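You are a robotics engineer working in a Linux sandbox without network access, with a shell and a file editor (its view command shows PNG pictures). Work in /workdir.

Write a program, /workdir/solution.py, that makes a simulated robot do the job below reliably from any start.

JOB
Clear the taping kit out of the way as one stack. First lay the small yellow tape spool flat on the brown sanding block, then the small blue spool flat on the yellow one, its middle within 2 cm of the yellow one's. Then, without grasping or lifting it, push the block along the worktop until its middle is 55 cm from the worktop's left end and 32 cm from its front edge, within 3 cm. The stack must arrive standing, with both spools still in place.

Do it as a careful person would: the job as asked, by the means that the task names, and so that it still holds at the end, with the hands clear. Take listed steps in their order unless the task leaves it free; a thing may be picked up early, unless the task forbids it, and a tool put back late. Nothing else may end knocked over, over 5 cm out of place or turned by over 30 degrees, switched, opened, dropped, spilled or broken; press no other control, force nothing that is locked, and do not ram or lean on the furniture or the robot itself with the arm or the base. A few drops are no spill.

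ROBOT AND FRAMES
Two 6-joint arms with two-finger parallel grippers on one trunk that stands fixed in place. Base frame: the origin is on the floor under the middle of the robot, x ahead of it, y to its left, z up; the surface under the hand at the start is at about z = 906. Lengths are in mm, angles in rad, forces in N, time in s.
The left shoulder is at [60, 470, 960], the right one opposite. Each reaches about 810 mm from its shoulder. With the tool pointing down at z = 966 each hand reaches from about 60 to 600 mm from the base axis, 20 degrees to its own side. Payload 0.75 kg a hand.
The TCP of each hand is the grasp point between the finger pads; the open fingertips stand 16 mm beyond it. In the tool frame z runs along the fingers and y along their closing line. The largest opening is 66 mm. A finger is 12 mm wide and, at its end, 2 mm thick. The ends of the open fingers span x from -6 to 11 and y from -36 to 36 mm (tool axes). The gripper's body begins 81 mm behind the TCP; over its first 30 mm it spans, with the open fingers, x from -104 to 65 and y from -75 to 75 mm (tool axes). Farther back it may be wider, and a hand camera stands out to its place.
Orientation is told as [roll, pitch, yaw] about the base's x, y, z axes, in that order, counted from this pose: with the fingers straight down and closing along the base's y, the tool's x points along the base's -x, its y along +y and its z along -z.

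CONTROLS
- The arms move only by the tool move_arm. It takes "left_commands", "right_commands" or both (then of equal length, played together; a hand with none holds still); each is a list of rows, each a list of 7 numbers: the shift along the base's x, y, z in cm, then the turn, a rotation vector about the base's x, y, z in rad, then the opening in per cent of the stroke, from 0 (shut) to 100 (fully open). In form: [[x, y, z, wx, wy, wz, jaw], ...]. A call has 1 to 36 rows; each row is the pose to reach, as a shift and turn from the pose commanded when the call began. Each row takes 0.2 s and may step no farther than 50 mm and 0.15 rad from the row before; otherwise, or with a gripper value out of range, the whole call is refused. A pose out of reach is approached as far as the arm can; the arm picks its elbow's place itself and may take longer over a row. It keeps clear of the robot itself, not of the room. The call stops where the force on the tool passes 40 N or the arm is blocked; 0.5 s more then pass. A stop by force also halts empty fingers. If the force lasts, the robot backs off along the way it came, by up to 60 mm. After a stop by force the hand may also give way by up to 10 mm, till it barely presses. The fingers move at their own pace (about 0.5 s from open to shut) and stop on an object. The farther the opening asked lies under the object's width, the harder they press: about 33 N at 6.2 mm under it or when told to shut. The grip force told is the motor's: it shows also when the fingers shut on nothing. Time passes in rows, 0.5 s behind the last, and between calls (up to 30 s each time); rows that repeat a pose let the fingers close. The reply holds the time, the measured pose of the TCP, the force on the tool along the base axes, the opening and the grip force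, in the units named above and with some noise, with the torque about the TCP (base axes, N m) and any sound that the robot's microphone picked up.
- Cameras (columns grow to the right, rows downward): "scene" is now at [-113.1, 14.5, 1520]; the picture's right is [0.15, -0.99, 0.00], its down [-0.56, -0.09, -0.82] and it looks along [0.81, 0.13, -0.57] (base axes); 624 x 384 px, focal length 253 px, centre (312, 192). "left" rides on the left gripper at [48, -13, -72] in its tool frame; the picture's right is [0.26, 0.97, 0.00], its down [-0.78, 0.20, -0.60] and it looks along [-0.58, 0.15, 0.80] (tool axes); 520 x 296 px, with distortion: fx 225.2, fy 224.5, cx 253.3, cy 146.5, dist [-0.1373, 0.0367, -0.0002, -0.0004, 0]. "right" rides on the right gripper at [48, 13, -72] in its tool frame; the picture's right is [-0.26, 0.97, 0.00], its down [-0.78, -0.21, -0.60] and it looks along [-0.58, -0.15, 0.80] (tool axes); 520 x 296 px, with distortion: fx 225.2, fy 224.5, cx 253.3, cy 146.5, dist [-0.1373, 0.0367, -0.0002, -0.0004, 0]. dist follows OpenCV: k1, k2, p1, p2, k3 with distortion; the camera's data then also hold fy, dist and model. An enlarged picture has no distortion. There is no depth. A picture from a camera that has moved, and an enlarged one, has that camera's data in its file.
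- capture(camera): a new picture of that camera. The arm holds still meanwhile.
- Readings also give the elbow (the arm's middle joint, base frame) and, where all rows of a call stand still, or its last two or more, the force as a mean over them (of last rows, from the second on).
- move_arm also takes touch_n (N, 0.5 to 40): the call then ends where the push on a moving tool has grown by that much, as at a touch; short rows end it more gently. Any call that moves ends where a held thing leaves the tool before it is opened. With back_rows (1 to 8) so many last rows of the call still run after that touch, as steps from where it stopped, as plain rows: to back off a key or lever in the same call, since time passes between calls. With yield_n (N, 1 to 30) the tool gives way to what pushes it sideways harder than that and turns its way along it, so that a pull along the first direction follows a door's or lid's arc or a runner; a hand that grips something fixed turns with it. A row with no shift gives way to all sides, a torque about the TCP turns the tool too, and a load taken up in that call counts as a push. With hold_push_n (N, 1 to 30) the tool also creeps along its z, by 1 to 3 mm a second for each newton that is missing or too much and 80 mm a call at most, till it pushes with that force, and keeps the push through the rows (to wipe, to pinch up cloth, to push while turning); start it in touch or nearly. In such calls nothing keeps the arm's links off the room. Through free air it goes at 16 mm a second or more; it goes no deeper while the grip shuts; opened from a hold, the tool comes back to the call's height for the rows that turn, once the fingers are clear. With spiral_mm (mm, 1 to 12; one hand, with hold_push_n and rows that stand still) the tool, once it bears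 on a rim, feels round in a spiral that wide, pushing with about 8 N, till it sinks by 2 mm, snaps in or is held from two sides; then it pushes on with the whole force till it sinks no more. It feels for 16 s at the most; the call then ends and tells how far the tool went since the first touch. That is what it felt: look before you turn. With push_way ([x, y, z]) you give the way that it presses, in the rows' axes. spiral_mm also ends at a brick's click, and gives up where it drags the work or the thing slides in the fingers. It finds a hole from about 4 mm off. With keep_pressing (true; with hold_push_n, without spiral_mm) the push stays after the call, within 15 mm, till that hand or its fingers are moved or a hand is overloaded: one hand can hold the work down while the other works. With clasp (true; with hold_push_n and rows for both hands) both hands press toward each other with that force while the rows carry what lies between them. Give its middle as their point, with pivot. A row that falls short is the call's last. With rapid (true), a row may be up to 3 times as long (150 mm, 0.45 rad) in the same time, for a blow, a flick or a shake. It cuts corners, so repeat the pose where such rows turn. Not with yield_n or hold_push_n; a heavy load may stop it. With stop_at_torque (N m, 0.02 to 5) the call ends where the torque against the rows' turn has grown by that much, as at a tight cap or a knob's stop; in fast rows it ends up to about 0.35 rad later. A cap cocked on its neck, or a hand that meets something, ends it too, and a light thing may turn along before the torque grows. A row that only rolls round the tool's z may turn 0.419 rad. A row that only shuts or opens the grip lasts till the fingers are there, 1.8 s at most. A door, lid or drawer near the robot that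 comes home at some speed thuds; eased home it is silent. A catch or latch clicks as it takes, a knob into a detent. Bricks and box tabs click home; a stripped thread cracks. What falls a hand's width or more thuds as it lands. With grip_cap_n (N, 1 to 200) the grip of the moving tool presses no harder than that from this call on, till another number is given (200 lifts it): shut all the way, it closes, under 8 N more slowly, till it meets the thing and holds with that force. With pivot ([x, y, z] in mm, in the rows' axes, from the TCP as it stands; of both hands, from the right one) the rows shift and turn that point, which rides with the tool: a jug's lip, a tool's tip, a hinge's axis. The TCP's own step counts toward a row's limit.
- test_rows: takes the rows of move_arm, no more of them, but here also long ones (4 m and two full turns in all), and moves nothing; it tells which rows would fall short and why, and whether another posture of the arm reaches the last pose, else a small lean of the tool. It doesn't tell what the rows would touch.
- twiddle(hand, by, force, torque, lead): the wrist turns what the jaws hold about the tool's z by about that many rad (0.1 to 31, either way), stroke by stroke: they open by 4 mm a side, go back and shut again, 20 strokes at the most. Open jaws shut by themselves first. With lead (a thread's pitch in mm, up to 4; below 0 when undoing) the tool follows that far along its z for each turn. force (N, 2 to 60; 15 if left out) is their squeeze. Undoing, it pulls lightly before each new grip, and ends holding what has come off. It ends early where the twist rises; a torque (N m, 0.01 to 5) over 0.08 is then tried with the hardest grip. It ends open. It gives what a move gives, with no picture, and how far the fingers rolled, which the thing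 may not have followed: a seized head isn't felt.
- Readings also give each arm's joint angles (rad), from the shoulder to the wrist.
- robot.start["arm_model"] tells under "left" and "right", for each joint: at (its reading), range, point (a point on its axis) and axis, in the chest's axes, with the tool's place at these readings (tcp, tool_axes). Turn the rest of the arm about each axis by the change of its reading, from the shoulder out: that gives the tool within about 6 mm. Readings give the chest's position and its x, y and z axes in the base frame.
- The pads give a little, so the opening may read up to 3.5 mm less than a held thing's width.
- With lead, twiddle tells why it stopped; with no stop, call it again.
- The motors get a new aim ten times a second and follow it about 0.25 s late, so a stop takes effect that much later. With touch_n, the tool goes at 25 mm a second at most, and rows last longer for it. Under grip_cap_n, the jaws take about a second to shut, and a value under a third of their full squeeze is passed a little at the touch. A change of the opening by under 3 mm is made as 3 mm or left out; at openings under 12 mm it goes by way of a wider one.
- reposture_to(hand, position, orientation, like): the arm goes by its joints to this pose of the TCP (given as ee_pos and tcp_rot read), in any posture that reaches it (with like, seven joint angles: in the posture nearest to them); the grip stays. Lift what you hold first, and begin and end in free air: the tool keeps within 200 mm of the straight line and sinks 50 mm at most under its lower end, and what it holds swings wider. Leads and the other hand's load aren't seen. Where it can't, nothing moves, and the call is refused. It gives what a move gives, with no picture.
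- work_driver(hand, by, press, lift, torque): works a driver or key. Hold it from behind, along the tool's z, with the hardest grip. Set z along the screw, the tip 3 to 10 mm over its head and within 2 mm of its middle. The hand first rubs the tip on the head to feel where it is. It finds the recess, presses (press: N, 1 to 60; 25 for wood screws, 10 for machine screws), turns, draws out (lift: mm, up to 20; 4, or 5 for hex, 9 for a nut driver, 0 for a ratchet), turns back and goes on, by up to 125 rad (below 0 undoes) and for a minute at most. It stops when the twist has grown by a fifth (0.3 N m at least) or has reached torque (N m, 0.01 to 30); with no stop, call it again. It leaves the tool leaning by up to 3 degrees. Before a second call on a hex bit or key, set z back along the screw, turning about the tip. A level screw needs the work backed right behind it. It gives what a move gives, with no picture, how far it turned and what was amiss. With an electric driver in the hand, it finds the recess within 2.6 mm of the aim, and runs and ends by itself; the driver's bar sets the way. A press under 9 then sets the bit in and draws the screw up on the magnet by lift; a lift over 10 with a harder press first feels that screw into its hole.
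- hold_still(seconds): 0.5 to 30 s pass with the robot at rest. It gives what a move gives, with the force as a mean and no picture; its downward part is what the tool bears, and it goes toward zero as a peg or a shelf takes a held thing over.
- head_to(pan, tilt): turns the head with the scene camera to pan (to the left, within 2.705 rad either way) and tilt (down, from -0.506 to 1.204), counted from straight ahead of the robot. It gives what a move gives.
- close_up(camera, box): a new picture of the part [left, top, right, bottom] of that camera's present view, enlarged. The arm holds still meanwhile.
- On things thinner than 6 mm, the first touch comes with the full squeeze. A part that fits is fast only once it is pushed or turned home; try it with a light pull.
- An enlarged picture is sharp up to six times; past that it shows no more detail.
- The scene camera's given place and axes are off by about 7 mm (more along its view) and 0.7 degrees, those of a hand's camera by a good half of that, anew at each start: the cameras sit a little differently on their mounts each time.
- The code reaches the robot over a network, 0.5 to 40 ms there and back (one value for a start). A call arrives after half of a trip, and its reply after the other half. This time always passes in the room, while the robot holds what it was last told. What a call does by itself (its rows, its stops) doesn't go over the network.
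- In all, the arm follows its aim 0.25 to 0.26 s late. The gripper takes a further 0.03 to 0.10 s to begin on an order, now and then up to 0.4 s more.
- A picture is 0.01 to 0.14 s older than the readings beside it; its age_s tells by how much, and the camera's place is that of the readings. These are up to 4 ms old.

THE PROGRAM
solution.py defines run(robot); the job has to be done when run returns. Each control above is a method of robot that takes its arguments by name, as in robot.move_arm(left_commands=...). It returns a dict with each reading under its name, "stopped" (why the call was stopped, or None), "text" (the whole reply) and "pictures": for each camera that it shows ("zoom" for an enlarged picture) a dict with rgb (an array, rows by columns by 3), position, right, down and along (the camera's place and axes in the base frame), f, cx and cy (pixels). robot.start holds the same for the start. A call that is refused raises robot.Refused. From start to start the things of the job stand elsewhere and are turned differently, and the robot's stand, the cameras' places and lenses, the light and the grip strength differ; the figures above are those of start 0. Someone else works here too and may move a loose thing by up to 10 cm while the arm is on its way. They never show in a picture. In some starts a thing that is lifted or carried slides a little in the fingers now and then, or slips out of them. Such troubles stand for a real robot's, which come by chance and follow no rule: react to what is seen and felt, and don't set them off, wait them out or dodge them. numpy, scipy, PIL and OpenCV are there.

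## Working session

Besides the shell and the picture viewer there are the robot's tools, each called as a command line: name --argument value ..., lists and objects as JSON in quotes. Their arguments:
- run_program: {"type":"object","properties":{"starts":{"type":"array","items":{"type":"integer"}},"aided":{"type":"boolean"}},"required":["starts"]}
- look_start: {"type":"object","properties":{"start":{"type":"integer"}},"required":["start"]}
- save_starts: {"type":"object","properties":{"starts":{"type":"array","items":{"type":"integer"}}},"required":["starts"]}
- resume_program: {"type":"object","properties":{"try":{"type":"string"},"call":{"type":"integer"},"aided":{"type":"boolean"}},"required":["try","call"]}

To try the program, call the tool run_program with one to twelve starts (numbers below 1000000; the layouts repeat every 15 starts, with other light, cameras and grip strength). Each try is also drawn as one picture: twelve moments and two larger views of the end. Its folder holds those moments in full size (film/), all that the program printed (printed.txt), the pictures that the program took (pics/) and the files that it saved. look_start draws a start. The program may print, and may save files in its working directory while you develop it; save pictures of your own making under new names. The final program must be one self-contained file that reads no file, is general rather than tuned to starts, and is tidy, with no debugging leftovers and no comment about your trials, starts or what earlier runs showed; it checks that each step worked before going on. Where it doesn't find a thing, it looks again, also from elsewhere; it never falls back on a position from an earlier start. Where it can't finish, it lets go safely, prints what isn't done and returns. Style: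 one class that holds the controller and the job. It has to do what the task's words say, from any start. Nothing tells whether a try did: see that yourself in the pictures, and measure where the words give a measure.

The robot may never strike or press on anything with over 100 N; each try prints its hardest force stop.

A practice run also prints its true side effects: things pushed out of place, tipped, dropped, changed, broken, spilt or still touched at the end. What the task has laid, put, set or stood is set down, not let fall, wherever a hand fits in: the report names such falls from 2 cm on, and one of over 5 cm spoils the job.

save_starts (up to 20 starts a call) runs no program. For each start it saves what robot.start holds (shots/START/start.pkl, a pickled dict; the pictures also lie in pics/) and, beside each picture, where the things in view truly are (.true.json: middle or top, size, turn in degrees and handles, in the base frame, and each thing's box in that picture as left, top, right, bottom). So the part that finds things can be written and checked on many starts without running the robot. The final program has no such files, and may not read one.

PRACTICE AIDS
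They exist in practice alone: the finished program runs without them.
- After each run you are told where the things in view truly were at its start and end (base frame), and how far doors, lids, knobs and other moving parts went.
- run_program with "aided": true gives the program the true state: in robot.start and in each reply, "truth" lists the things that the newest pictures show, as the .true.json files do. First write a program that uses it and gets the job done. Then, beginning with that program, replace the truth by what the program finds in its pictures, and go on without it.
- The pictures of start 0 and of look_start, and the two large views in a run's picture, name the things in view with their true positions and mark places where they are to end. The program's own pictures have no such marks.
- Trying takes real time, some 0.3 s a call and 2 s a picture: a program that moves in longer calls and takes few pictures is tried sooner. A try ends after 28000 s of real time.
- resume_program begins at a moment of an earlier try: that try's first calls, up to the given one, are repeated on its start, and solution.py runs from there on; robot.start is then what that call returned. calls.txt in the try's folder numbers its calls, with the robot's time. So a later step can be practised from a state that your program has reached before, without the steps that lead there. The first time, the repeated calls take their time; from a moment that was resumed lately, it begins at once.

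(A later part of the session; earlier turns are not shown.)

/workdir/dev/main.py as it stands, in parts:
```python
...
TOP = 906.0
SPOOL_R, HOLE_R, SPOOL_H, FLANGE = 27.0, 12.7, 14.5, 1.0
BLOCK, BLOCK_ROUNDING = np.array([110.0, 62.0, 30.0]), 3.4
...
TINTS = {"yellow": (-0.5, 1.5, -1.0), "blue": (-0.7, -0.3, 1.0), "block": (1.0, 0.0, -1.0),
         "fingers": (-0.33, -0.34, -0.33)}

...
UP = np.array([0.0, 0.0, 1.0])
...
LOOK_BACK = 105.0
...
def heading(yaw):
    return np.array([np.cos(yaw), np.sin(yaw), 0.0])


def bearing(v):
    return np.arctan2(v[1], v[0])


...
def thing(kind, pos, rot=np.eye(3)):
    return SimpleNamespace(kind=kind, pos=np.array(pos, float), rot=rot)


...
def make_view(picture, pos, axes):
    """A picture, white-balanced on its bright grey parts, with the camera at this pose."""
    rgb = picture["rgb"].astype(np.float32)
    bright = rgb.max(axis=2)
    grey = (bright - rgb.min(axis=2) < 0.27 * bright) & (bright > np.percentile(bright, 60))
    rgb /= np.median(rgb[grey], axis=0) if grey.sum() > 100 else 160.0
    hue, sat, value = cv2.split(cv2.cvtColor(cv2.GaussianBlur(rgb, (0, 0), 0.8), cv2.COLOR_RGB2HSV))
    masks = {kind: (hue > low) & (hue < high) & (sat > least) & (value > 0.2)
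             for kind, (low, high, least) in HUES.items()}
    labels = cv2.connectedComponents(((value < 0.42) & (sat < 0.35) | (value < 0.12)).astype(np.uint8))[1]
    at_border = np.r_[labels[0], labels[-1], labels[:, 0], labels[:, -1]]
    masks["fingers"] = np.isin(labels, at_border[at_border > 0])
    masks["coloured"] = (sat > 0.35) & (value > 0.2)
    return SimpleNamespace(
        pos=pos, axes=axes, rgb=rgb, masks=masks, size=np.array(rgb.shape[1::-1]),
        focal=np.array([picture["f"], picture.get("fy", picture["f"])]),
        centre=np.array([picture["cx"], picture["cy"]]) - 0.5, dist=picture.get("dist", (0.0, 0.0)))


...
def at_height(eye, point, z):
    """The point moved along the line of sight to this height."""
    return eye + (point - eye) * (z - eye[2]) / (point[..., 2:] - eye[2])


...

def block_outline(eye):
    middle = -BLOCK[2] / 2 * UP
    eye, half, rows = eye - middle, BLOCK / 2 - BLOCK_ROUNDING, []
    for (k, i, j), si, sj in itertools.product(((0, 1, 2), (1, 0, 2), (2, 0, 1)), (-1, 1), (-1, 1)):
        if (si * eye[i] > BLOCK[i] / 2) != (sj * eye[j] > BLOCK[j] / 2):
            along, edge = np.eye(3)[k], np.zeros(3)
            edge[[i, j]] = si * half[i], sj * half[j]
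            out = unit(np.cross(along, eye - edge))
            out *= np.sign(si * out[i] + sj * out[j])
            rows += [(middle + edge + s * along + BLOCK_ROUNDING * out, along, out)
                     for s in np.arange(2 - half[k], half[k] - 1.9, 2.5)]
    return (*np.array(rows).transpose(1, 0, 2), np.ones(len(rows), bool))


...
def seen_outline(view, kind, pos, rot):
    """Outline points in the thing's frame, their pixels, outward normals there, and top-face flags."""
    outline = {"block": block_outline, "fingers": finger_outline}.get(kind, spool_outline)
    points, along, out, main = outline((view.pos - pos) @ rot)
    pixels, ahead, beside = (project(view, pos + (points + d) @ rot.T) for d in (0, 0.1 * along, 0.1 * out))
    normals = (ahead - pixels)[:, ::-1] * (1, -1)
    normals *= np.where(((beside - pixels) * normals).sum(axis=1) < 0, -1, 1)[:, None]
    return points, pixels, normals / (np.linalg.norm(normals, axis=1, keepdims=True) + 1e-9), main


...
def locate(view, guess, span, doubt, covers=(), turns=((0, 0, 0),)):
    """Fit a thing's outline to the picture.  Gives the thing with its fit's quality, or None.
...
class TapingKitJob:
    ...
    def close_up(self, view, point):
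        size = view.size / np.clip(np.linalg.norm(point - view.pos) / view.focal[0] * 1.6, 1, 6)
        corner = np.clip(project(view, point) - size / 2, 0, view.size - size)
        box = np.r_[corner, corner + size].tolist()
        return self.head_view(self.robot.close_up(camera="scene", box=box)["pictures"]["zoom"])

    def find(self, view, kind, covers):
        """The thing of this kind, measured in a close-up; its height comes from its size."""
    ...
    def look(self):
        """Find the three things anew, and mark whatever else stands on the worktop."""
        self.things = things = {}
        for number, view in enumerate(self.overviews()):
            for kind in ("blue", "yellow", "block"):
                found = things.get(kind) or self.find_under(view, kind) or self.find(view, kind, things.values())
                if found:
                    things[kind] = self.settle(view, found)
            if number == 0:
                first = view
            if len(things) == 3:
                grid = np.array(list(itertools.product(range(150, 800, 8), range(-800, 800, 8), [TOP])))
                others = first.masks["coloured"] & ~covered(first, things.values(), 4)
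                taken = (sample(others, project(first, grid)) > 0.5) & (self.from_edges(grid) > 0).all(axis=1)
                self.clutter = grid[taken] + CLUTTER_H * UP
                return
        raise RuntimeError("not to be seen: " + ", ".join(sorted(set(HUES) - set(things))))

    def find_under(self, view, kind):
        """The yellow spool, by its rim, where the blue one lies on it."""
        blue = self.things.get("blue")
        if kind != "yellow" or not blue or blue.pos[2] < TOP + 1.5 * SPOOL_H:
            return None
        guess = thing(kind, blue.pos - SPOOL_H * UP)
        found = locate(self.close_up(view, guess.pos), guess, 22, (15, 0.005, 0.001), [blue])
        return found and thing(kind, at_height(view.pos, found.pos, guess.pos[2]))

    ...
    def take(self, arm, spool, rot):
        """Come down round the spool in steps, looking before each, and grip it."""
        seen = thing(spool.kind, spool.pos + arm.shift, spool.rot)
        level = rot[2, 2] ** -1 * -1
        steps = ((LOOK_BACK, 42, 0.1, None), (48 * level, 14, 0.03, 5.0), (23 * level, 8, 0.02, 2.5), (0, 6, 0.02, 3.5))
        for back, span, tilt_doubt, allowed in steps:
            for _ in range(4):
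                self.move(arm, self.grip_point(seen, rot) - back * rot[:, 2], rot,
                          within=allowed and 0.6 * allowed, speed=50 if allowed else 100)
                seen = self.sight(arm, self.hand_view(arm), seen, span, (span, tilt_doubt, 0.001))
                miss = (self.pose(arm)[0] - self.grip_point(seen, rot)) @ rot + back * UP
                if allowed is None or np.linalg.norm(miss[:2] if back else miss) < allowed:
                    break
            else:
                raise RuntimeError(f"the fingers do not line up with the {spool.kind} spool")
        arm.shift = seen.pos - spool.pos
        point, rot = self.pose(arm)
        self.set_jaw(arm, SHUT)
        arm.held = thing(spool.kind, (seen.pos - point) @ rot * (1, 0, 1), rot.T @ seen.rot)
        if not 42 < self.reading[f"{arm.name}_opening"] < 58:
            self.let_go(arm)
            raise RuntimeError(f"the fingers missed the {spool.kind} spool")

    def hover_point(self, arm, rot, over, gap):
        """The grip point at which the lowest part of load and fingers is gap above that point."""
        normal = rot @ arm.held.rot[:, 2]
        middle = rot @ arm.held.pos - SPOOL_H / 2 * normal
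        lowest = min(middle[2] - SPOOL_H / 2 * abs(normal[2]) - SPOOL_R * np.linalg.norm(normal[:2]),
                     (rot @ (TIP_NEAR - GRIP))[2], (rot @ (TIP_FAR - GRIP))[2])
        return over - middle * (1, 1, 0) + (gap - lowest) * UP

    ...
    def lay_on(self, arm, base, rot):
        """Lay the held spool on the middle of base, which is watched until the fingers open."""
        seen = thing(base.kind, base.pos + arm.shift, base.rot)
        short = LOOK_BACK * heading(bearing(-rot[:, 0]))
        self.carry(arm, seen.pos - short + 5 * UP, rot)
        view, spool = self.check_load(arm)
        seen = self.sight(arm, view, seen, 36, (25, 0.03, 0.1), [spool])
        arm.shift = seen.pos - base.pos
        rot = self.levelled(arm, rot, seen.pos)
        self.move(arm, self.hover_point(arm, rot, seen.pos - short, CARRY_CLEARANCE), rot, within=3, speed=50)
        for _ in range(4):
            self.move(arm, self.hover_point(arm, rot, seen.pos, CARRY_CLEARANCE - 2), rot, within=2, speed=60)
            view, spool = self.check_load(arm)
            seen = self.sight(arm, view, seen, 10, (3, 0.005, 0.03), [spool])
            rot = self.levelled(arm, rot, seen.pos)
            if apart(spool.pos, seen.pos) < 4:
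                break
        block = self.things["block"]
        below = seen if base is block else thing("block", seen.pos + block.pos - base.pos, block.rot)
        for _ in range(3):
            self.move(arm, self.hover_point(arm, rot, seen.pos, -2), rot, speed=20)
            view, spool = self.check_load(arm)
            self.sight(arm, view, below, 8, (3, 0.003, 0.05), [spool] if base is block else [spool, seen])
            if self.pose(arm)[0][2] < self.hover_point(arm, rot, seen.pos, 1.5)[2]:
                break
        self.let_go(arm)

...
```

View /workdir/dev/a.png

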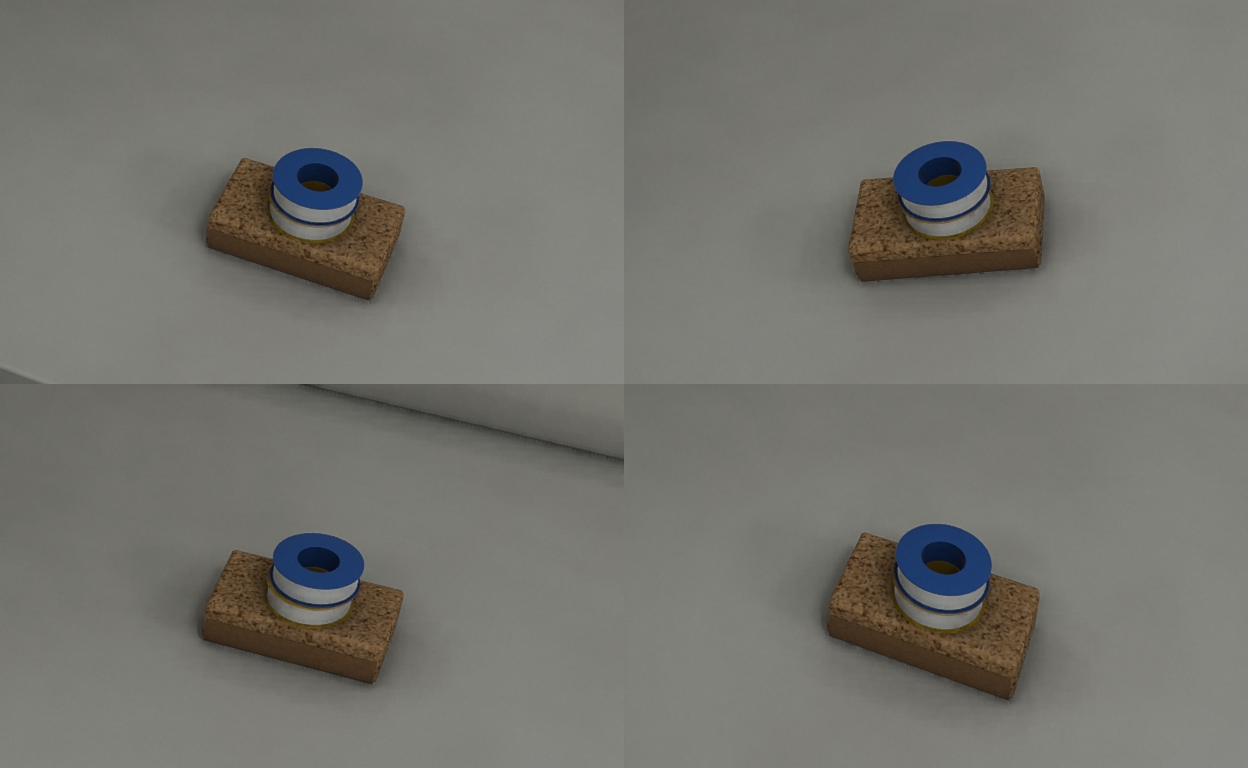

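```bash
cd /workdir && python - <<'E'
s=open('dev/main.py').read()
s=s.replace("SPOOL_R, HOLE_R, SPOOL_H, FLANGE = 27.0, 12.7, 14.5, 1.0","SPOOL_R, TAPE_R, HOLE_R, SPOOL_H, FLANGE = 27.0, 25.0, 12.7, 14.5, 1.0")
s=s.replace('''         "fingers": (-0.33, -0.34, -0.33)}''','''         "tape": (0.0, 0.0, 1.0), "fingers": (-0.33, -0.34, -0.33)}''')
s=s.replace('''    masks["coloured"] = (sat > 0.35) & (value > 0.2)
''','''    masks["coloured"] = (sat > 0.35) & (value > 0.2)
    masks["tape"] = (sat < 0.3) & (value > 0.4)
''')
s=s.replace('''def block_outline(eye):''','''def tape_outline(eye):
    """The foot of the white tape on a spool, as far as it faces the eye."""
    out = np.array([heading(bearing(eye) + a) for a in np.linspace(-1.3, 1.3, 53)])
    return TAPE_R * out + (FLANGE - SPOOL_H) * UP, np.cross(UP, out), out, np.ones(len(out), bool)


def block_outline(eye):''')
s=s.replace('''{"block": block_outline, "fingers": finger_outline}''','''{"block": block_outline, "tape": tape_outline, "fingers": finger_outline}''')
s=s.replace('''by its rim, where''','''by the white tape on it, where''')
s=s.replace('''        guess = thing(kind, blue.pos - SPOOL_H * UP)
        found = locate(self.close_up(view, guess.pos), guess, 22, (15, 0.005, 0.001), [blue])''','''        guess = thing("tape", blue.pos - SPOOL_H * UP)
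        found = locate(self.close_up(view, guess.pos), guess, 17, (8, 0.005, 0.001), [blue])''')
open('dev/main.py','w').write(s)
E
cat > dev/rep.py <<'E'
import pickle,numpy as np,cv2,main as M
from types import SimpleNamespace as NS
from PIL import Image
np.set_printoptions(precision=1,suppress=True,linewidth=200)
def load(f):
    L=pickle.load(open(f,'rb'))
    P={e[1]:e for e in L if e[0] in('close_up','capture')}
    out=[]
    for e in L:
        if e[0]=='locate':
            _,n,pos,axes,guess,span,doubt,covers,turns,found=e
            out.append(NS(n=n,pic=list(P[n][3]['pictures'].values())[0],cam=list(P[n][3]['pictures'])[0],pos=pos,axes=axes,guess=NS(**guess),span=span,doubt=doubt,covers=[NS(**c) for c in covers],turns=turns,found=found and NS(**found),truth=P[n][3].get('truth')))
    return L,out
def view(e): return M.make_view(e.pic,e.pos,e.axes)
def draw(e,items,scale=2):
    v=view(e); im=cv2.resize(e.pic['rgb'],None,fx=scale,fy=scale,interpolation=cv2.INTER_CUBIC)
    for it,col in items:
        if it is None: continue
        px=M.seen_outline(v,it.kind,it.pos,it.rot)[1]
        for p in px: cv2.circle(im,tuple(int(c) for c in ((p+.5)*scale-.5).round()),1,col,-1)
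    return im
E
cd dev && python - <<'E'
from rep import *
L,E=load('../runs/007_start2/log.pkl')
for R in (24,25,26):
  M.TAPE_R=R
  for e in [e for e in E if e.guess.kind=='yellow' and e.span==22][:6]+[E[-2]]:
    g=M.thing('tape',e.guess.pos); v=view(e)
    f=M.locate(v,g,17,(8,.005,.001),e.covers)
    print(R,e.n,f and (f.pos-g.pos,M.at_height(v.pos,f.pos,g.pos[2])-g.pos,round(f.quality,2)))
E
```

```text
24 65 (array([-3.3,  0.1,  1. ]), array([-2.3,  0.3,  0. ]), np.float64(0.96))
24 69 (array([-0.1, -3.9,  2.4]), array([ 2.4, -3.2,  0. ]), np.float64(1.0))
24 72 (array([-5.9,  2. , -2.3]), array([-8.4,  1.7,  0. ]), np.float64(0.79))
24 75 (array([-4.8,  0.1, -0.6]), array([-5.5, -0.1,  0. ]), np.float64(0.89))
24 78 (array([-2. , -1.2,  1.9]), array([-0.1, -0.9,  0. ]), np.float64(0.9))
24 83 (array([-3.2,  0.1,  0.8]), array([-2.4,  0.3,  0. ]), np.float64(0.94))
24 358 (array([-3.5,  0.5, -0.1]), array([-3.6,  0.5,  0. ]), np.float64(0.94))
25 65 (array([-1.7,  0.4,  0.5]), array([-1.2,  0.5,  0. ]), np.float64(1.0))
25 69 (array([ 1.5, -3.2,  1.7]), array([ 3.3, -2.7,  0. ]), np.float64(1.0))
25 72 (array([-5.8,  1.9, -1.3]), array([-7.2,  1.7,  0. ]), np.float64(1.0))
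25 75 (array([-3.2,  0.7, -1.2]), array([-4.5,  0.4,  0. ]), np.float64(1.0))
25 78 (array([-1.2, -1. ,  2.2]), array([ 1. , -0.6,  0. ]), np.float64(1.0))
25 83 (array([-1.9,  0.4,  0.5]), array([-1.3,  0.5,  0. ]), np.float64(1.0))
25 358 (array([-2.2,  0.9, -0.3]), array([-2.5,  0.8,  0. ]), np.float64(1.0))
26 65 (array([ 2.7,  1.4, -3.1]), array([-0.5,  0.7,  0. ]), np.float64(1.0))
26 69 (array([ 4.7, -2.1, -0.6]), array([ 4.1, -2.3,  0. ]), np.float64(1.0))
26 72 (array([-0.1,  2.7, -5.9]), array([-6.5,  1.7,  0. ]), np.float64(0.98))
26 75 (array([ 1. ,  1.4, -4.2]), array([-3.7,  0.4,  0. ]), np.float64(0.94))
26 78 (array([ 4.1,  0.1, -2.6]), array([ 1.6, -0.5,  0. ]), np.float64(1.0))
26 83 (array([ 2.7,  1.4, -3.2]), array([-0.6,  0.7,  0. ]), np.float64(1.0))
26 358 (array([ 1.9,  1.5, -2.8]), array([-1.7,  0.8,  0. ]), np.float64(0.96))
```

```bash
cd /workdir && python - <<'E'
s=open('dev/main.py').read()
s=s.replace('''                found = things.get(kind) or self.find_under(view, kind) or self.find(view, kind, things.values())
''','''                covers = [item for item in things.values() if item.kind != kind]
                found = self.find_under(view, kind) or self.find(view, kind, covers)
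''')
s=s.replace("level = rot[2, 2] ** -1 * -1\n        steps = ((LOOK_BACK, 42, 0.1, None), (48 * level, 14, 0.03, 5.0), (23 * level, 8, 0.02, 2.5), (0, 6, 0.02, 3.5))",
"steep = -rot[2, 2]\n        steps = ((LOOK_BACK, 42, 0.1, None), (48 / steep, 14, 0.03, 5.0), (23 / steep, 8, 0.02, 2.5),\n                 (0, 6, 0.02, 3.5))")
s=s.replace("self.hover_point(arm, rot, seen.pos, -2), rot, speed=20)","self.hover_point(arm, rot, seen.pos, -1.5), rot, speed=20)")
open('dev/main.py','w').write(s)
E
cat dev/main.py dev/tail.py > solution.py; python - <<'E'
import json,glob
for n in range(15):
    t=json.load(open(glob.glob(f'/workdir/shots/{n}/pics/*scene.true.json')[0]))
    t=t if isinstance(t,list) else t.get('things',t)
    print(n,[(x['name'],x.get('centre'),x.get('size')) for x in t if x['name'] in('tool box',) or 'cloth' in x['name'] or ('box' in x['name'] and 'catch' not in x['name'])])
E
```

```text
0 [('microfibre cloth', [488.0, -261.0, 922.0], None)]
1 [('microfibre cloth', [438.0, -511.0, 922.0], None)]
2 [('microfibre cloth', [488.0, -261.0, 922.0], None)]
3 [('microfibre cloth', [488.0, -311.0, 922.0], None)]
4 [('microfibre cloth', [538.0, -261.0, 922.0], None)]
5 [('microfibre cloth', [438.0, -311.0, 922.0], None)]
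6 [('microfibre cloth', [488.0, -211.0, 922.0], None)]
7 [('microfibre cloth', [438.0, -511.0, 922.0], None)]
8 [('microfibre cloth', [488.0, -311.0, 922.0], None)]
9 [('microfibre cloth', [438.0, -611.0, 922.0], None)]
10 [('microfibre cloth', [438.0, -311.0, 922.0], None), ('tool box lid', [658.0, -950.0, 1073.0], None), ('tool box', [660.0, -950.0, 967.0], [400.0, 208.0, 123.0])]
11 [('microfibre cloth', [538.0, -261.0, 922.0], None)]
12 [('microfibre cloth', [488.0, -261.0, 922.0], None)]
13 [('microfibre cloth', [488.0, -261.0, 922.0], None)]
14 [('microfibre cloth', [438.0, -261.0, 922.0], None)]
```

run_program --starts '[0,9,8,1]' --aided true

```text
start 0: the program ran to its end; ended at 614 s after 481 calls; force stops 0; side effects: seal tape is still touched; picture: runs/008_start0/film.png
truly, at the start (base frame, mm): thread seal tape spool middle [371.0, -124.0, 913.0], turned -45.0 degrees; sanding block middle [450.0, 150.0, 921.0], turned -90.0 degrees; thread seal tape spool middle [533.0, 278.0, 913.0], turned 135.0 degrees; microfibre cloth middle [488.0, -261.0, 922.0], its own corners [[532.0, -189.0, 909.0], [570.0, -284.0, 913.0], [506.0, -381.0, 922.0], [478.0, -215.0, 931.0]], 43% lying open; far left unit top drawer middle [516.0, 391.0, 759.0], slid to 0.0 (shut 0.0, open 420.0)
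truly, at the end (base frame, mm): thread seal tape spool middle [447.0, 149.0, 943.0], turned -24.0 degrees; sanding block middle [450.0, 151.0, 921.0], turned -90.0 degrees; thread seal tape spool middle [452.0, 150.0, 969.0], turned 110.0 degrees; far left unit top drawer middle [516.0, 391.0, 759.0], slid to 0.0 (shut 0.0, open 420.0); microfibre cloth middle [488.0, -261.0, 922.0], its own corners [[532.0, -189.0, 909.0], [570.0, -284.0, 913.0], [506.0, -381.0, 922.0], [478.0, -215.0, 931.0]], 43% lying open
truly, parts that move: far left unit top drawer slides from 0 (shut) to 420 (open) mm: 0 at the start, 0 to 0 on the way, 0 at the end; inner left unit top drawer slides from 0 (shut) to 420 (open) mm: 0 at the start, 0 to 0 on the way, 0 at the end; inner left unit second drawer slides from 0 (shut) to 420 (open) mm: 0 at the start, 0 to 0 on the way, 0 at the end; far left unit second drawer slides from 0 (shut) to 420 (open) mm: 0 at the start, 0 to 0 on the way, 0 at the end
left to [ 436.   366.3 1021.4] len 253 err [ 0.9 -1.9 -2.2] rot 0.6 F 17 open 65.5
   locate blue pic467 span 42: [449.9 356.8 921.2] d [-1.3 -5.4 -1.7] tilt [ 1. -0.] yaw 115.3 q 0.92
     glide 468 left to [444.6 358.6 964.2] len 56 err [-1.   0.9 -0.1] rot 0.4 F 8 open 65.5
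   locate blue pic469 span 14: [450.6 357.5 921.6] d [-1.   0.8  0.2] tilt [-0.4  0.2] yaw 115.3 q 0.97
     glide 470 left to [446.9 358.6 939.3] len 25 err [ 0.2 -0.1  0.9] rot 0.4 F 7 open 65.5
   locate blue pic471 span 8: [450.  358.  921.5] d [-0.3  0.4 -0.1] tilt [-0.3 -0.1] yaw 115.3 q 0.98
     glide 472 left to [449.9 358.  916.2] len 24 err [-0.6 -0.5 -0.1] rot 0.3 F 6 open 65.5
   locate blue pic473 span 6: [449.7 358.3 921.8] d [-0.1  0.3  0.3] tilt [-0.3 -0.2] yaw 115.3 q 0.99
      truth 474 [('thread', [447.0, 149.0, 943.0], 0, ''), ('sandin', [450.0, 151.0, 921.0], 0, -90.0), ('thread', [450.0, 358.0, 914.0], 0, '')]
> lay_on call 474 t 604.0 left yellow yaw -39 pitch 0.15
      truth 475 [('thread', [447.0, 149.0, 943.0], 0, ''), ('sandin', [450.0, 151.0, 921.0], 0, -90.0), ('thread', [452.0, 361.0, 965.0], 1, '')]
     glide 475 left to [449.5 357.9 965.6] len 51 err [1.6 1.8 0.1] rot 0.7 F 10 open 52.3
   locate blue pic476 span 8: [451.4 359.4 973.2] d [-0.1  0.   1.6] tilt [-0.  -0.2] yaw 115.7 q 0.96
      truth 477 [('thread', [447.0, 149.0, 943.0], 0, ''), ('sandin', [450.0, 151.0, 921.0], 0, -90.0), ('thread', [369.0, 212.0, 963.0], 1, '')]
     glide 477 left to [366.1 213.6 964.4] len 169 err [ 0.1 -0.7  0.7] rot 0.6 F 17 open 52.3
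   locate blue pic478 span 8: [366.5 212.6 972.6] d [-0.  -0.   0.1] tilt [-1.6  0.3] yaw 90.6 q 0.98
   locate yellow pic478 span 36: [448.9 151.2 953.1] d [1.1 3.9 1.3] tilt [0.2 0.3] yaw 115.3 q 0.86
      truth 479 [('thread', [447.0, 149.0, 943.0], 0, ''), ('sandin', [450.0, 151.0, 921.0], 0, -90.0), ('thread', [370.0, 217.0, 972.0], 1, '')]
     glide 479 left to [367.3 217.6 973.6] len 10 err [-0.8 -0.4  0.2] rot 0.2 F 17 open 52.3
      truth 480 [('thread', [447.0, 149.0, 943.0], 0, ''), ('sandin', [450.0, 151.0, 921.0], 0, -90.0), ('thread', [452.0, 150.0, 969.0], 1, '')]
     glide 480 left to [448.7 151.4 971.6] len 105 err [ 0.7  0.8 -0.4] rot 0.3 F 24 open 52.3
   locate blue pic481 span 8: [450.  151.9 978.6] d [0.  0.  0.1] tilt [ 0.5 -0.7] yaw 91.1 q 0.96
   locate yellow pic481 span 10: None
Trouble: the hand does not see the yellow thing where it was
Not done: the blue spool is not on the yellow one.
cpu 26 s

start 9: the program ran to its end; ended at 133 s after 107 calls; force stops 0; side effects: none; picture: runs/008_start9/film.png
truly, at the start (base frame, mm): thread seal tape spool middle [289.0, -435.0, 913.0], turned 37.0 degrees; sanding block middle [400.0, -200.0, 921.0], turned -90.0 degrees; thread seal tape spool middle [434.0, -29.0, 913.0], turned 78.0 degrees; microfibre cloth middle [438.0, -611.0, 922.0], its own corners [[482.0, -539.0, 909.0], [520.0, -634.0, 913.0], [456.0, -731.0, 922.0], [428.0, -565.0, 931.0]], 43% lying open; inner left unit top drawer middle [457.0, -635.0, 759.0], slid to 0.0 (shut 0.0, open 420.0)
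truly, at the end (base frame, mm): thread seal tape spool middle [544.0, -207.0, 943.0], turned 64.0 degrees; sanding block middle [547.0, -205.0, 921.0], turned -91.0 degrees; thread seal tape spool middle [543.0, -207.0, 958.0], turned 66.0 degrees; microfibre cloth middle [438.0, -611.0, 922.0], its own corners [[482.0, -539.0, 909.0], [520.0, -634.0, 913.0], [456.0, -731.0, 922.0], [428.0, -565.0, 931.0]], 43% lying open
truly, parts that move: inner left unit top drawer slides from 0 (shut) to 420 (open) mm: 0 at the start, 0 to 0 on the way, 0 at the end; far left unit top drawer slides from 0 (shut) to 420 (open) mm: 0 at the start, 0 to 0 on the way, 0 at the end; far left unit second drawer slides from 0 (shut) to 420 (open) mm: 0 at the start, 0 to 0 on the way, 0 at the end
rr [0.6 1.3 1.5] rot 0.4 F 15 open 0.0
     glide 89 right to [ 418.5 -210.   919.3] len 2 err [ 0.1 -1.3 -3.1] rot 0.2 F 12 open 0.0
     glide 90 right to [ 418.5 -210.   919.3] len 3 err [1.7 1.3 1.8] rot 0.2 F 10 open 0.0
     glide 91 right to [ 418.5 -210.   919.3] len 3 err [-2.   0.2 -0.3] rot 0.2 F 16 open 0.0
      truth 92 [('thread', [507.0, -207.0, 943.0], 0, ''), ('sandin', [510.0, -205.0, 921.0], 0, -93.0), ('thread', [507.0, -207.0, 958.0], 0, '')]
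     glide 92 right to [ 470.4 -205.5  919.3] len 54 err [-0.   0.4  1.4] rot 0.2 F 16 open 0.0
      truth 93 [('thread', [508.0, -207.0, 943.0], 0, ''), ('sandin', [510.0, -205.0, 921.0], 0, -93.0), ('thread', [507.0, -207.0, 958.0], 0, '')]
     glide 93 right to [ 443.1 -207.7  944.8] len 37 err [ 2.7 -0.5 -0.4] rot 0.1 F 17 open 0.0
     glide 94 right to [ 429.4 -213.4  999.5] len 58 err [-1.8  1.4 -1.1] rot 0.3 F 10 open 65.6
   locate block pic95 span 24: [ 508.8 -206.4  934.6] d [-0.3 -5.2  0.2] tilt [ 0.  -0.1] yaw 86.9 q 0.97
     glide 96 right to [ 443.6 -222.4  940.8] len 61 err [ 1.5 -2.8 -0.8] rot 0.2 F 7 open 0.0
     glide 97 right to [ 456.4 -219.7  919.5] len 24 err [-1.5  1.4  1.2] rot 0.5 F 14 open 0.0
     glide 98 right to [ 456.4 -219.7  919.5] len 2 err [-0.3  0.8  1.3] rot 0.3 F 10 open 0.0
      truth 99 [('thread', [544.0, -207.0, 943.0], 0, ''), ('sandin', [547.0, -205.0, 921.0], 0, -91.0), ('thread', [543.0, -207.0, 958.0], 0, '')]
     glide 99 right to [ 506.7 -206.2  919.5] len 52 err [ 0.8 -0.9 -1.7] rot 0.5 F 17 open 0.0
     glide 100 right to [ 479.4 -208.8  945.1] len 39 err [-1.3  0.5  0.2] rot 0.2 F 17 open 0.0
     glide 101 right to [ 465.8 -214.8  999.7] len 56 err [ 2.   1.2 -1.5] rot 0.3 F 9 open 66.0
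   locate block pic102 span 24: [ 546.3 -207.   935. ] d [  0.7 -10.3   0.3] tilt [-0.1 -0.1] yaw 89.2 q 0.95
> look call 102 t 128.3
     glide 103 right to [ 230. -470. 1120.] len 370 err [-1.3 -2.   3.2] rot 0.8 F 9 open 66.0
   locate blue pic105 span 36: [ 539.  -202.4  964.8] d [-41.3  12.4  33.8] tilt [ 0.3 -0.4] yaw 81.9 q 1.00
   locate tape pic106 span 17: [ 537.6 -202.1  951. ] d [-1.2  0.3  0.5] tilt [ 0. -0.] yaw 0.0 q 1.00
   locate block pic107 span 22: [ 540.3 -200.4  936. ] d [12.6 -3.2  5. ] tilt [ 0.  -0.2] yaw 89.1 q 1.00
   things {'blue': [538.8, -202.3, 965.0], 'yellow': [538.2, -202.2, 950.5], 'block': [540.3, -200.4, 936.0]} to go [ 1.3 12.4]
Done: the stack stands 562 mm from the left end and 319 mm from the front edge.
cpu 5 s

start 8: the program ran to its end; ended at 185 s after 132 calls; force stops 0; side effects: none; picture: runs/008_start8/film.png
truly, at the start (base frame, mm): thread seal tape spool middle [470.0, -180.0, 913.0], turned -63.0 degrees; sanding block middle [450.0, 100.0, 921.0], turned -90.0 degrees; thread seal tape spool middle [377.0, 379.0, 913.0], turned -70.0 degrees; far left unit top drawer middle [516.0, 341.0, 759.0], slid to 0.0 (shut 0.0, open 420.0); microfibre cloth middle [488.0, -311.0, 922.0], its own corners [[532.0, -239.0, 909.0], [570.0, -334.0, 913.0], [506.0, -431.0, 922.0], [478.0, -265.0, 931.0]], 43% lying open
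truly, at the end (base frame, mm): thread seal tape spool middle [592.0, 108.0, 943.0], turned -71.0 degrees; sanding block middle [595.0, 106.0, 921.0], turned -84.0 degrees; thread seal tape spool middle [594.0, 108.0, 958.0], turned -94.0 degrees; microfibre cloth middle [488.0, -311.0, 922.0], its own corners [[532.0, -239.0, 909.0], [570.0, -334.0, 913.0], [506.0, -431.0, 922.0], [478.0, -265.0, 931.0]], 43% lying open
truly, parts that move: far left unit top drawer slides from 0 (shut) to 420 (open) mm: 0 at the start, 0 to 0 on the way, 0 at the end; inner left unit top drawer slides from 0 (shut) to 420 (open) mm: 0 at the start, 0 to 0 on the way, 0 at the end; inner left unit second drawer slides from 0 (shut) to 420 (open) mm: 0 at the start, 0 to 0 on the way, 0 at the end; far left unit second drawer slides from 0 (shut) to 420 (open) mm: 0 at the start, 0 to 0 on the way, 0 at the end
5 open 6.0
     glide 113 left to [465.2  93.9 919.8] len 25 err [ 0.2 -1.2  2.5] rot 0.2 F 17 open 0.0
     glide 114 left to [465.2  93.9 919.8] len 3 err [-0.5  0.3 -1.8] rot 0.2 F 8 open 0.0
      truth 115 [('thread', [556.0, 104.0, 943.0], 0, ''), ('sandin', [558.0, 103.0, 921.0], 0, -85.0), ('thread', [557.0, 104.0, 958.0], 0, '')]
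     glide 115 left to [517.  100.4 919.8] len 53 err [-0.3 -1.3  1.3] rot 0.5 F 20 open 0.0
     glide 116 left to [489.6 102.4 945.3] len 37 err [ 0.6  0.7 -3.2] rot 0.4 F 20 open 0.0
     glide 117 left to [ 475.9  108.1 1000. ] len 60 err [ 0.1 -1.2  1. ] rot 0.4 F 9 open 66.0
   locate block pic118 span 24: [555.5 100.5 935.2] d [ 0.2 -1.1  0.3] tilt [-0.1 -0. ] yaw 94.4 q 0.99
     glide 119 left to [490.3 100.8 941.3] len 62 err [-0.7  2.1  0.4] rot 0.4 F 5 open 7.0
     glide 120 left to [503.1  98.5 919.9] len 26 err [ 1.9 -1.6  2.1] rot 0.5 F 19 open 0.0
     glide 121 left to [503.1  98.5 919.9] len 3 err [-0.8  2.3 -4.7] rot 0.6 F 9 open 0.0
     glide 122 left to [503.1  98.5 919.9] len 5 err [ 0.5 -1.5  2.3] rot 0.2 F 10 open 0.0
     glide 123 left to [503.1  98.5 919.9] len 3 err [-0.6  0.7 -0.5] rot 0.2 F 23 open 0.0
      truth 124 [('thread', [592.0, 108.0, 943.0], 0, ''), ('sandin', [595.0, 106.0, 921.0], 0, -84.0), ('thread', [593.0, 108.0, 958.0], 0, '')]
     glide 124 left to [555.1 104.  919.9] len 53 err [-0.8 -1.9  2.3] rot 0.6 F 22 open 0.0
      truth 125 [('thread', [592.0, 108.0, 943.0], 0, ''), ('sandin', [595.0, 106.0, 921.0], 0, -84.0), ('thread', [594.0, 108.0, 958.0], 0, '')]
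     glide 125 left to [527.7 105.9 945.5] len 36 err [ 0.3  0.6 -3.1] rot 0.3 F 22 open 0.0
     glide 126 left to [ 514.   111.6 1000.1] len 60 err [ 0.3 -1.5  0.2] rot 0.1 F 9 open 66.0
   locate block pic127 span 24: [592.9 104.3 935.5] d [-0.5 -0.2  0.4] tilt [0.  0.1] yaw 95.0 q 1.00
> look call 127 t 179.5
     glide 128 left to [ 230.  470. 1120.] len 474 err [0.4 0.  6.4] rot 1.1 F 9 open 66.0
   locate blue pic130 span 36: [599.9 103.8 964.7] d [-43.1  -5.3  33.7] tilt [ 0.2 -0.3] yaw 45.0 q 1.00
   locate tape pic131 span 17: [598.  103.7 950. ] d [-1.5 -0.1 -0.5] tilt [ 0. -0.] yaw 0.0 q 1.00
   locate block pic132 span 22: [597.5 102.3 937.2] d [11.4  1.   6.2] tilt [ 0.2 -0.1] yaw 95.2 q 1.00
   things {'blue': [599.5, 103.7, 965.0], 'yellow': [597.3, 103.6, 950.5], 'block': [599.0, 102.5, 936.0]} to go [3.3 0.3]
Done: the stack stands 550 mm from the left end and 317 mm from the front edge.
cpu 14 s

start 1: the program ran to its end; ended at 181 s after 133 calls; force stops 0; side effects: none; picture: runs/008_start1/film.png
truly, at the start (base frame, mm): thread seal tape spool middle [305.0, -216.0, 913.0], turned 35.0 degrees; sanding block middle [400.0, -100.0, 921.0], turned -90.0 degrees; thread seal tape spool middle [402.0, 110.0, 913.0], turned -60.0 degrees; far left unit top drawer middle [466.0, 141.0, 759.0], slid to 0.0 (shut 0.0, open 420.0); microfibre cloth middle [438.0, -511.0, 922.0], its own corners [[482.0, -439.0, 909.0], [520.0, -534.0, 913.0], [456.0, -631.0, 922.0], [428.0, -465.0, 931.0]], 43% lying open
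truly, at the end (base frame, mm): thread seal tape spool middle [544.0, -99.0, 943.0], turned 33.0 degrees; sanding block middle [548.0, -102.0, 921.0], turned -92.0 degrees; thread seal tape spool middle [547.0, -98.0, 958.0], turned -81.0 degrees; microfibre cloth middle [438.0, -511.0, 922.0], its own corners [[482.0, -439.0, 909.0], [520.0, -534.0, 913.0], [456.0, -631.0, 922.0], [428.0, -465.0, 931.0]], 43% lying open; inner left unit top drawer middle [457.0, -535.0, 759.0], slid to 0.0 (shut 0.0, open 420.0)
truly, parts that move: far left unit top drawer slides from 0 (shut) to 420 (open) mm: 0 at the start, 0 to 0 on the way, 0 at the end; inner left unit top drawer slides from 0 (shut) to 420 (open) mm: 0 at the start, 0 to 0 on the way, 0 at the end; far left unit second drawer slides from 0 (shut) to 420 (open) mm: 0 at the start, 0 to 0 on the way, 0 at the end
9 -0.6] tilt [ 0.1 -0.2] yaw 89.9 q 1.00
     glide 115 right to [ 413.9 -118.1  936.2] len 60 err [-1.3 -1.2  3.1] rot 0.4 F 6 open 7.1
     glide 116 right to [ 426.5 -114.8  914.9] len 29 err [ 2.2 -1.5  0.9] rot 0.3 F 16 open 0.0
     glide 117 right to [ 426.5 -114.8  914.9] len 3 err [-0.7  2.1 -1.1] rot 0.1 F 19 open 0.0
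     glide 118 right to [ 426.5 -114.8  914.9] len 2 err [ 0.7 -0.1 -1.4] rot 0.4 F 18 open 0.0
      truth 119 [('thread', [508.0, -99.0, 943.0], 0, ''), ('sandin', [511.0, -100.0, 921.0], 0, -92.0), ('thread', [511.0, -97.0, 958.0], 0, '')]
     glide 119 right to [ 478.4 -111.3  914.9] len 51 err [-0.8 -0.1  0.8] rot 0.2 F 21 open 0.0
     glide 120 right to [ 451.2 -115.3  940.5] len 36 err [-1.6 -0.4 -0.8] rot 0.4 F 21 open 0.0
     glide 121 right to [ 438.  -122.   995.1] len 57 err [ 2.   0.6 -1.9] rot 0.2 F 10 open 66.0
   locate block pic122 span 24: [ 514.8 -112.   930. ] d [-1.8 -2.4  0. ] tilt [ 0.1 -0.2] yaw 88.6 q 0.99
     glide 123 right to [ 449.9 -121.2  936.3] len 58 err [ 0.2 -1.6  1. ] rot 0.5 F 6 open 6.0
     glide 124 right to [ 462.6 -118.1  915. ] len 26 err [-0.1  1.2  1.2] rot 0.2 F 18 open 0.0
      truth 125 [('thread', [544.0, -99.0, 943.0], 0, ''), ('sandin', [548.0, -101.0, 921.0], 0, -92.0), ('thread', [547.0, -98.0, 958.0], 0, '')]
     glide 125 right to [ 514.3 -112.   915. ] len 52 err [-0.9  0.3  0.6] rot 0.3 F 23 open 0.0
      truth 126 [('thread', [544.0, -99.0, 943.0], 0, ''), ('sandin', [548.0, -102.0, 921.0], 0, -92.0), ('thread', [547.0, -98.0, 958.0], 0, '')]
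     glide 126 right to [ 487.1 -115.3  940.5] len 37 err [ 0.1  0.  -2.7] rot 0.4 F 22 open 0.0
     glide 127 right to [ 473.6 -121.7  995.2] len 59 err [ 0.7  1.3 -0. ] rot 0.4 F 10 open 66.0
   locate block pic128 span 24: [ 551.  -112.2  930.3] d [-1.7 -4.5  0.2] tilt [ 0.1 -0.1] yaw 88.7 q 0.99
> look call 128 t 174.9
     glide 129 right to [ 230. -470. 1120.] len 444 err [ 0.6 -1.5  5.8] rot 1.3 F 10 open 66.0
   locate blue pic131 span 36: [552.5 -91.5 964.4] d [-40.8   4.2  33.4] tilt [ 0.2 -0.4] yaw 94.7 q 0.99
   locate tape pic132 span 17: [549.  -92.6 949.6] d [-2.8 -1.1 -0.9] tilt [ 0. -0.] yaw 0.0 q 1.00
   locate block pic133 span 22: [550.9 -94.5 935.6] d [11.8 -1.4  4.6] tilt [ 0.1 -0.2] yaw 88.2 q 1.00
   things {'blue': [551.8, -91.4, 965.0], 'yellow': [547.9, -92.4, 950.5], 'block': [550.4, -94.4, 936.0]} to go [1.  7.9]
Done: the stack stands 558 mm from the left end and 319 mm from the front edge.
cpu 11 s
```

```bash
cd /workdir && for s in 0 9 8 1; do echo == $s; grep -E "^>|Trouble|STOP|things|Done|goal|None" runs/008_start$s/printed.txt | cut -c1-170 | head -42; done
```

```text
== 0
> survey call 0 t 0.0
   goal [599.2 161.5 906. ] yaw 0.24
> look call 8 t 11.5
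   things {'blue': [534.8, 283.9, 920.5], 'yellow': [373.6, -120.5, 920.5], 'block': [450.6, 154.7, 936.0]} to go [148.7   6.8]
> shift_spool call 12 t 11.5 yellow block
> take call 12 t 11.5 right yellow yaw 48 pitch 0.15
> lay_down call 27 t 36.8 right worktop yaw 51 pitch 0.15
> let_go call 33 t 44.1 right
> look call 36 t 49.6
   things {'blue': [534.8, 283.9, 920.5], 'yellow': [390.2, -58.3, 920.5], 'block': [450.6, 154.7, 936.0]} to go [148.6   6.9]
> take call 41 t 55.1 left yellow yaw -58 pitch 0.42
> lay_on call 50 t 68.9 left block yaw -39 pitch 0.42
> let_go call 61 t 82.7 left
> look call 64 t 87.0
   things {'blue': [534.8, 283.9, 920.5], 'yellow': [449.3, 153.4, 950.5], 'block': [450.4, 155.5, 936.0]} to go [148.8   6. ]
> take call 69 t 92.0 left blue yaw -21 pitch 0.15
> lay_on call 78 t 104.3 left yellow yaw -39 pitch 0.15
   locate yellow pic85 span 10: None
Trouble: the hand does not see the yellow thing where it was
> put_aside call 85 t 114.0 left
> lay_down call 85 t 114.0 left worktop yaw -16 pitch 0.13
> let_go call 91 t 122.9 left
> look call 94 t 127.5
   things {'blue': [452.5, 363.3, 920.5], 'yellow': [449.3, 153.4, 950.5], 'block': [450.4, 155.5, 936.0]} to go [148.8   6. ]
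> take call 99 t 131.3 left blue yaw -15 pitch 0.15
> lay_on call 108 t 142.3 left yellow yaw -39 pitch 0.15
   locate yellow pic115 span 10: None
Trouble: the hand does not see the yellow thing where it was
> put_aside call 115 t 151.8 left
> lay_down call 115 t 151.8 left worktop yaw -16 pitch 0.14
> let_go call 122 t 161.7 left
> look call 125 t 166.3
   things {'blue': [451.7, 363.7, 920.5], 'yellow': [449.2, 153.5, 950.5], 'block': [450.4, 155.5, 936.0]} to go [148.8   6. ]
> take call 130 t 170.1 left blue yaw -15 pitch 0.15
> lay_on call 139 t 181.1 left yellow yaw -39 pitch 0.15
   locate yellow pic146 span 10: None
Trouble: the hand does not see the yellow thing where it was
> put_aside call 146 t 190.6 left
> lay_down call 146 t 190.6 left worktop yaw -16 pitch 0.14
> let_go call 152 t 199.7 left
> look call 155 t 204.4
   things {'blue': [451.4, 364.1, 920.5], 'yellow': [449.3, 153.4, 950.5], 'block': [450.4, 155.4, 936.0]} to go [148.8   6.1]
== 9
> survey call 0 t 0.0
   goal [ 541.7 -188.   906. ] yaw -0.52
> look call 8 t 7.2
   things {'blue': [429.8, -22.5, 920.5], 'yellow': [280.0, -429.2, 920.5], 'block': [392.6, -194.0, 936.0]} to go [149.1   6. ]
> take call 12 t 7.2 right yellow yaw 10 pitch 0.15
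> lay_on call 24 t 20.4 right block yaw 40 pitch 0.15
> let_go call 34 t 32.5 right
> look call 37 t 36.8
   things {'blue': [429.8, -22.5, 920.5], 'yellow': [393.1, -196.2, 950.5], 'block': [392.7, -194.0, 936.0]} to go [149.   6.]
> take call 42 t 41.1 right blue yaw 50 pitch 0.30
> lay_on call 52 t 54.7 right yellow yaw 39 pitch 0.30
> let_go call 61 t 66.9 right
> look call 64 t 70.9
   things {'blue': [393.4, -197.0, 965.0], 'yellow': [393.0, -196.6, 950.5], 'block': [392.6, -194.0, 936.0]} to go [149.1   6. ]
> push call 69 t 75.2
> look call 102 t 128.3
   things {'blue': [538.8, -202.3, 965.0], 'yellow': [538.2, -202.2, 950.5], 'block': [540.3, -200.4, 936.0]} to go [ 1.3 12.4]
Done: the stack stands 562 mm from the left end and 319 mm from the front edge.
== 8
> survey call 0 t 0.0
   goal [602.4 102.8 906. ] yaw -0.8
> look call 8 t 11.3
   things {'blue': [385.3, 379.5, 920.5], 'yellow': [470.3, -183.2, 920.5], 'block': [453.2, 97.7, 936.0]} to go [149.1   5.1]
> shift_spool call 12 t 11.3 yellow block
> take call 12 t 11.3 right yellow yaw 78 pitch 0.15
> lay_down call 21 t 32.4 right worktop yaw 51 pitch 0.15
> let_go call 27 t 41.9 right
> look call 30 t 47.3
   things {'blue': [385.3, 379.4, 920.5], 'yellow': [391.5, -57.3, 920.5], 'block': [453.2, 97.8, 936.0]} to go [149.2   5.1]
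> take call 35 t 52.8 left yellow yaw -58 pitch 0.42
> lay_on call 51 t 72.6 left block yaw -43 pitch 0.42
> let_go call 60 t 84.4 left
> look call 63 t 88.4
   things {'blue': [385.3, 379.5, 920.5], 'yellow': [451.7, 94.2, 950.5], 'block': [449.7, 93.0, 936.0]} to go [152.7   9.8]
> take call 68 t 93.7 left blue yaw -16 pitch 0.30
> lay_on call 77 t 103.6 left yellow yaw -44 pitch 0.30
> let_go call 88 t 116.6 left
> look call 91 t 121.4
   things {'blue': [453.0, 93.3, 965.0], 'yellow': [451.7, 94.0, 950.5], 'block': [449.7, 93.0, 936.0]} to go [152.7   9.8]
> push call 96 t 126.9
> look call 127 t 179.5
   things {'blue': [599.5, 103.7, 965.0], 'yellow': [597.3, 103.6, 950.5], 'block': [599.0, 102.5, 936.0]} to go [3.3 0.3]
Done: the stack stands 550 mm from the left end and 317 mm from the front edge.
== 1
> survey call 0 t 0.0
   goal [551.4 -86.5 906. ] yaw 0.47
> look call 8 t 11.8
   things {'blue': [403.8, 116.4, 920.5], 'yellow': [308.9, -211.8, 920.5], 'block': [402.0, -94.4, 936.0]} to go [149.4   7.9]
> take call 12 t 11.8 right yellow yaw 46 pitch 0.15
> lay_on call 21 t 23.7 right block yaw 48 pitch 0.15
> let_go call 33 t 35.7 right
> look call 36 t 40.0
   things {'blue': [403.8, 116.4, 920.5], 'yellow': [401.6, -93.1, 950.5], 'block': [401.9, -94.4, 936.0]} to go [149.5   7.9]
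> shift_spool call 41 t 45.1 blue yellow
> take call 41 t 45.1 left blue yaw -46 pitch 0.15
> lay_down call 50 t 62.7 left worktop yaw -56 pitch 0.15
> let_go call 56 t 70.2 left
> look call 59 t 75.2
   things {'blue': [360.5, 28.8, 920.5], 'yellow': [401.6, -93.1, 950.5], 'block': [401.9, -94.3, 936.0]} to go [149.5   7.8]
> take call 64 t 81.0 right blue yaw 59 pitch 0.30
> lay_on call 81 t 102.1 right yellow yaw 48 pitch 0.30
> let_go call 92 t 116.0 right
> look call 95 t 120.1
   things {'blue': [405.3, -91.5, 965.0], 'yellow': [401.6, -92.9, 950.5], 'block': [402.0, -94.3, 936.0]} to go [149.5   7.8]
> push call 100 t 125.2
> look call 128 t 174.9
   things {'blue': [551.8, -91.4, 965.0], 'yellow': [547.9, -92.4, 950.5], 'block': [550.4, -94.4, 936.0]} to go [1.  7.9]
Done: the stack stands 558 mm from the left end and 319 mm from the front edge.
```

```bash
cd /workdir/dev && python - <<'E'
from rep import *
L,E=load('../runs/008_start0/log.pkl')
bad=[e for e in E if e.found is None and e.cam!='scene'][:2]
L2,E2=load('../runs/008_start9/log.pkl')
ok=[e for e in E2 if e.guess.kind=='yellow' and e.span in(10,36) and e.cam in('left','right')][:2]
print([(e.n,e.guess.kind,e.span) for e in bad+ok])
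ims=[draw(e,[(e.found or e.guess,(255,0,0))]+[(c,(0,255,0)) for c in e.covers],1.5) for e in bad+ok]
Image.fromarray(np.vstack([np.hstack(ims[:2]),np.hstack(ims[2:])])).save('a.png')
E
```

```text
[(85, 'yellow', 10), (115, 'yellow', 10), (56, 'yellow', 36), (59, 'yellow', 10)]
```

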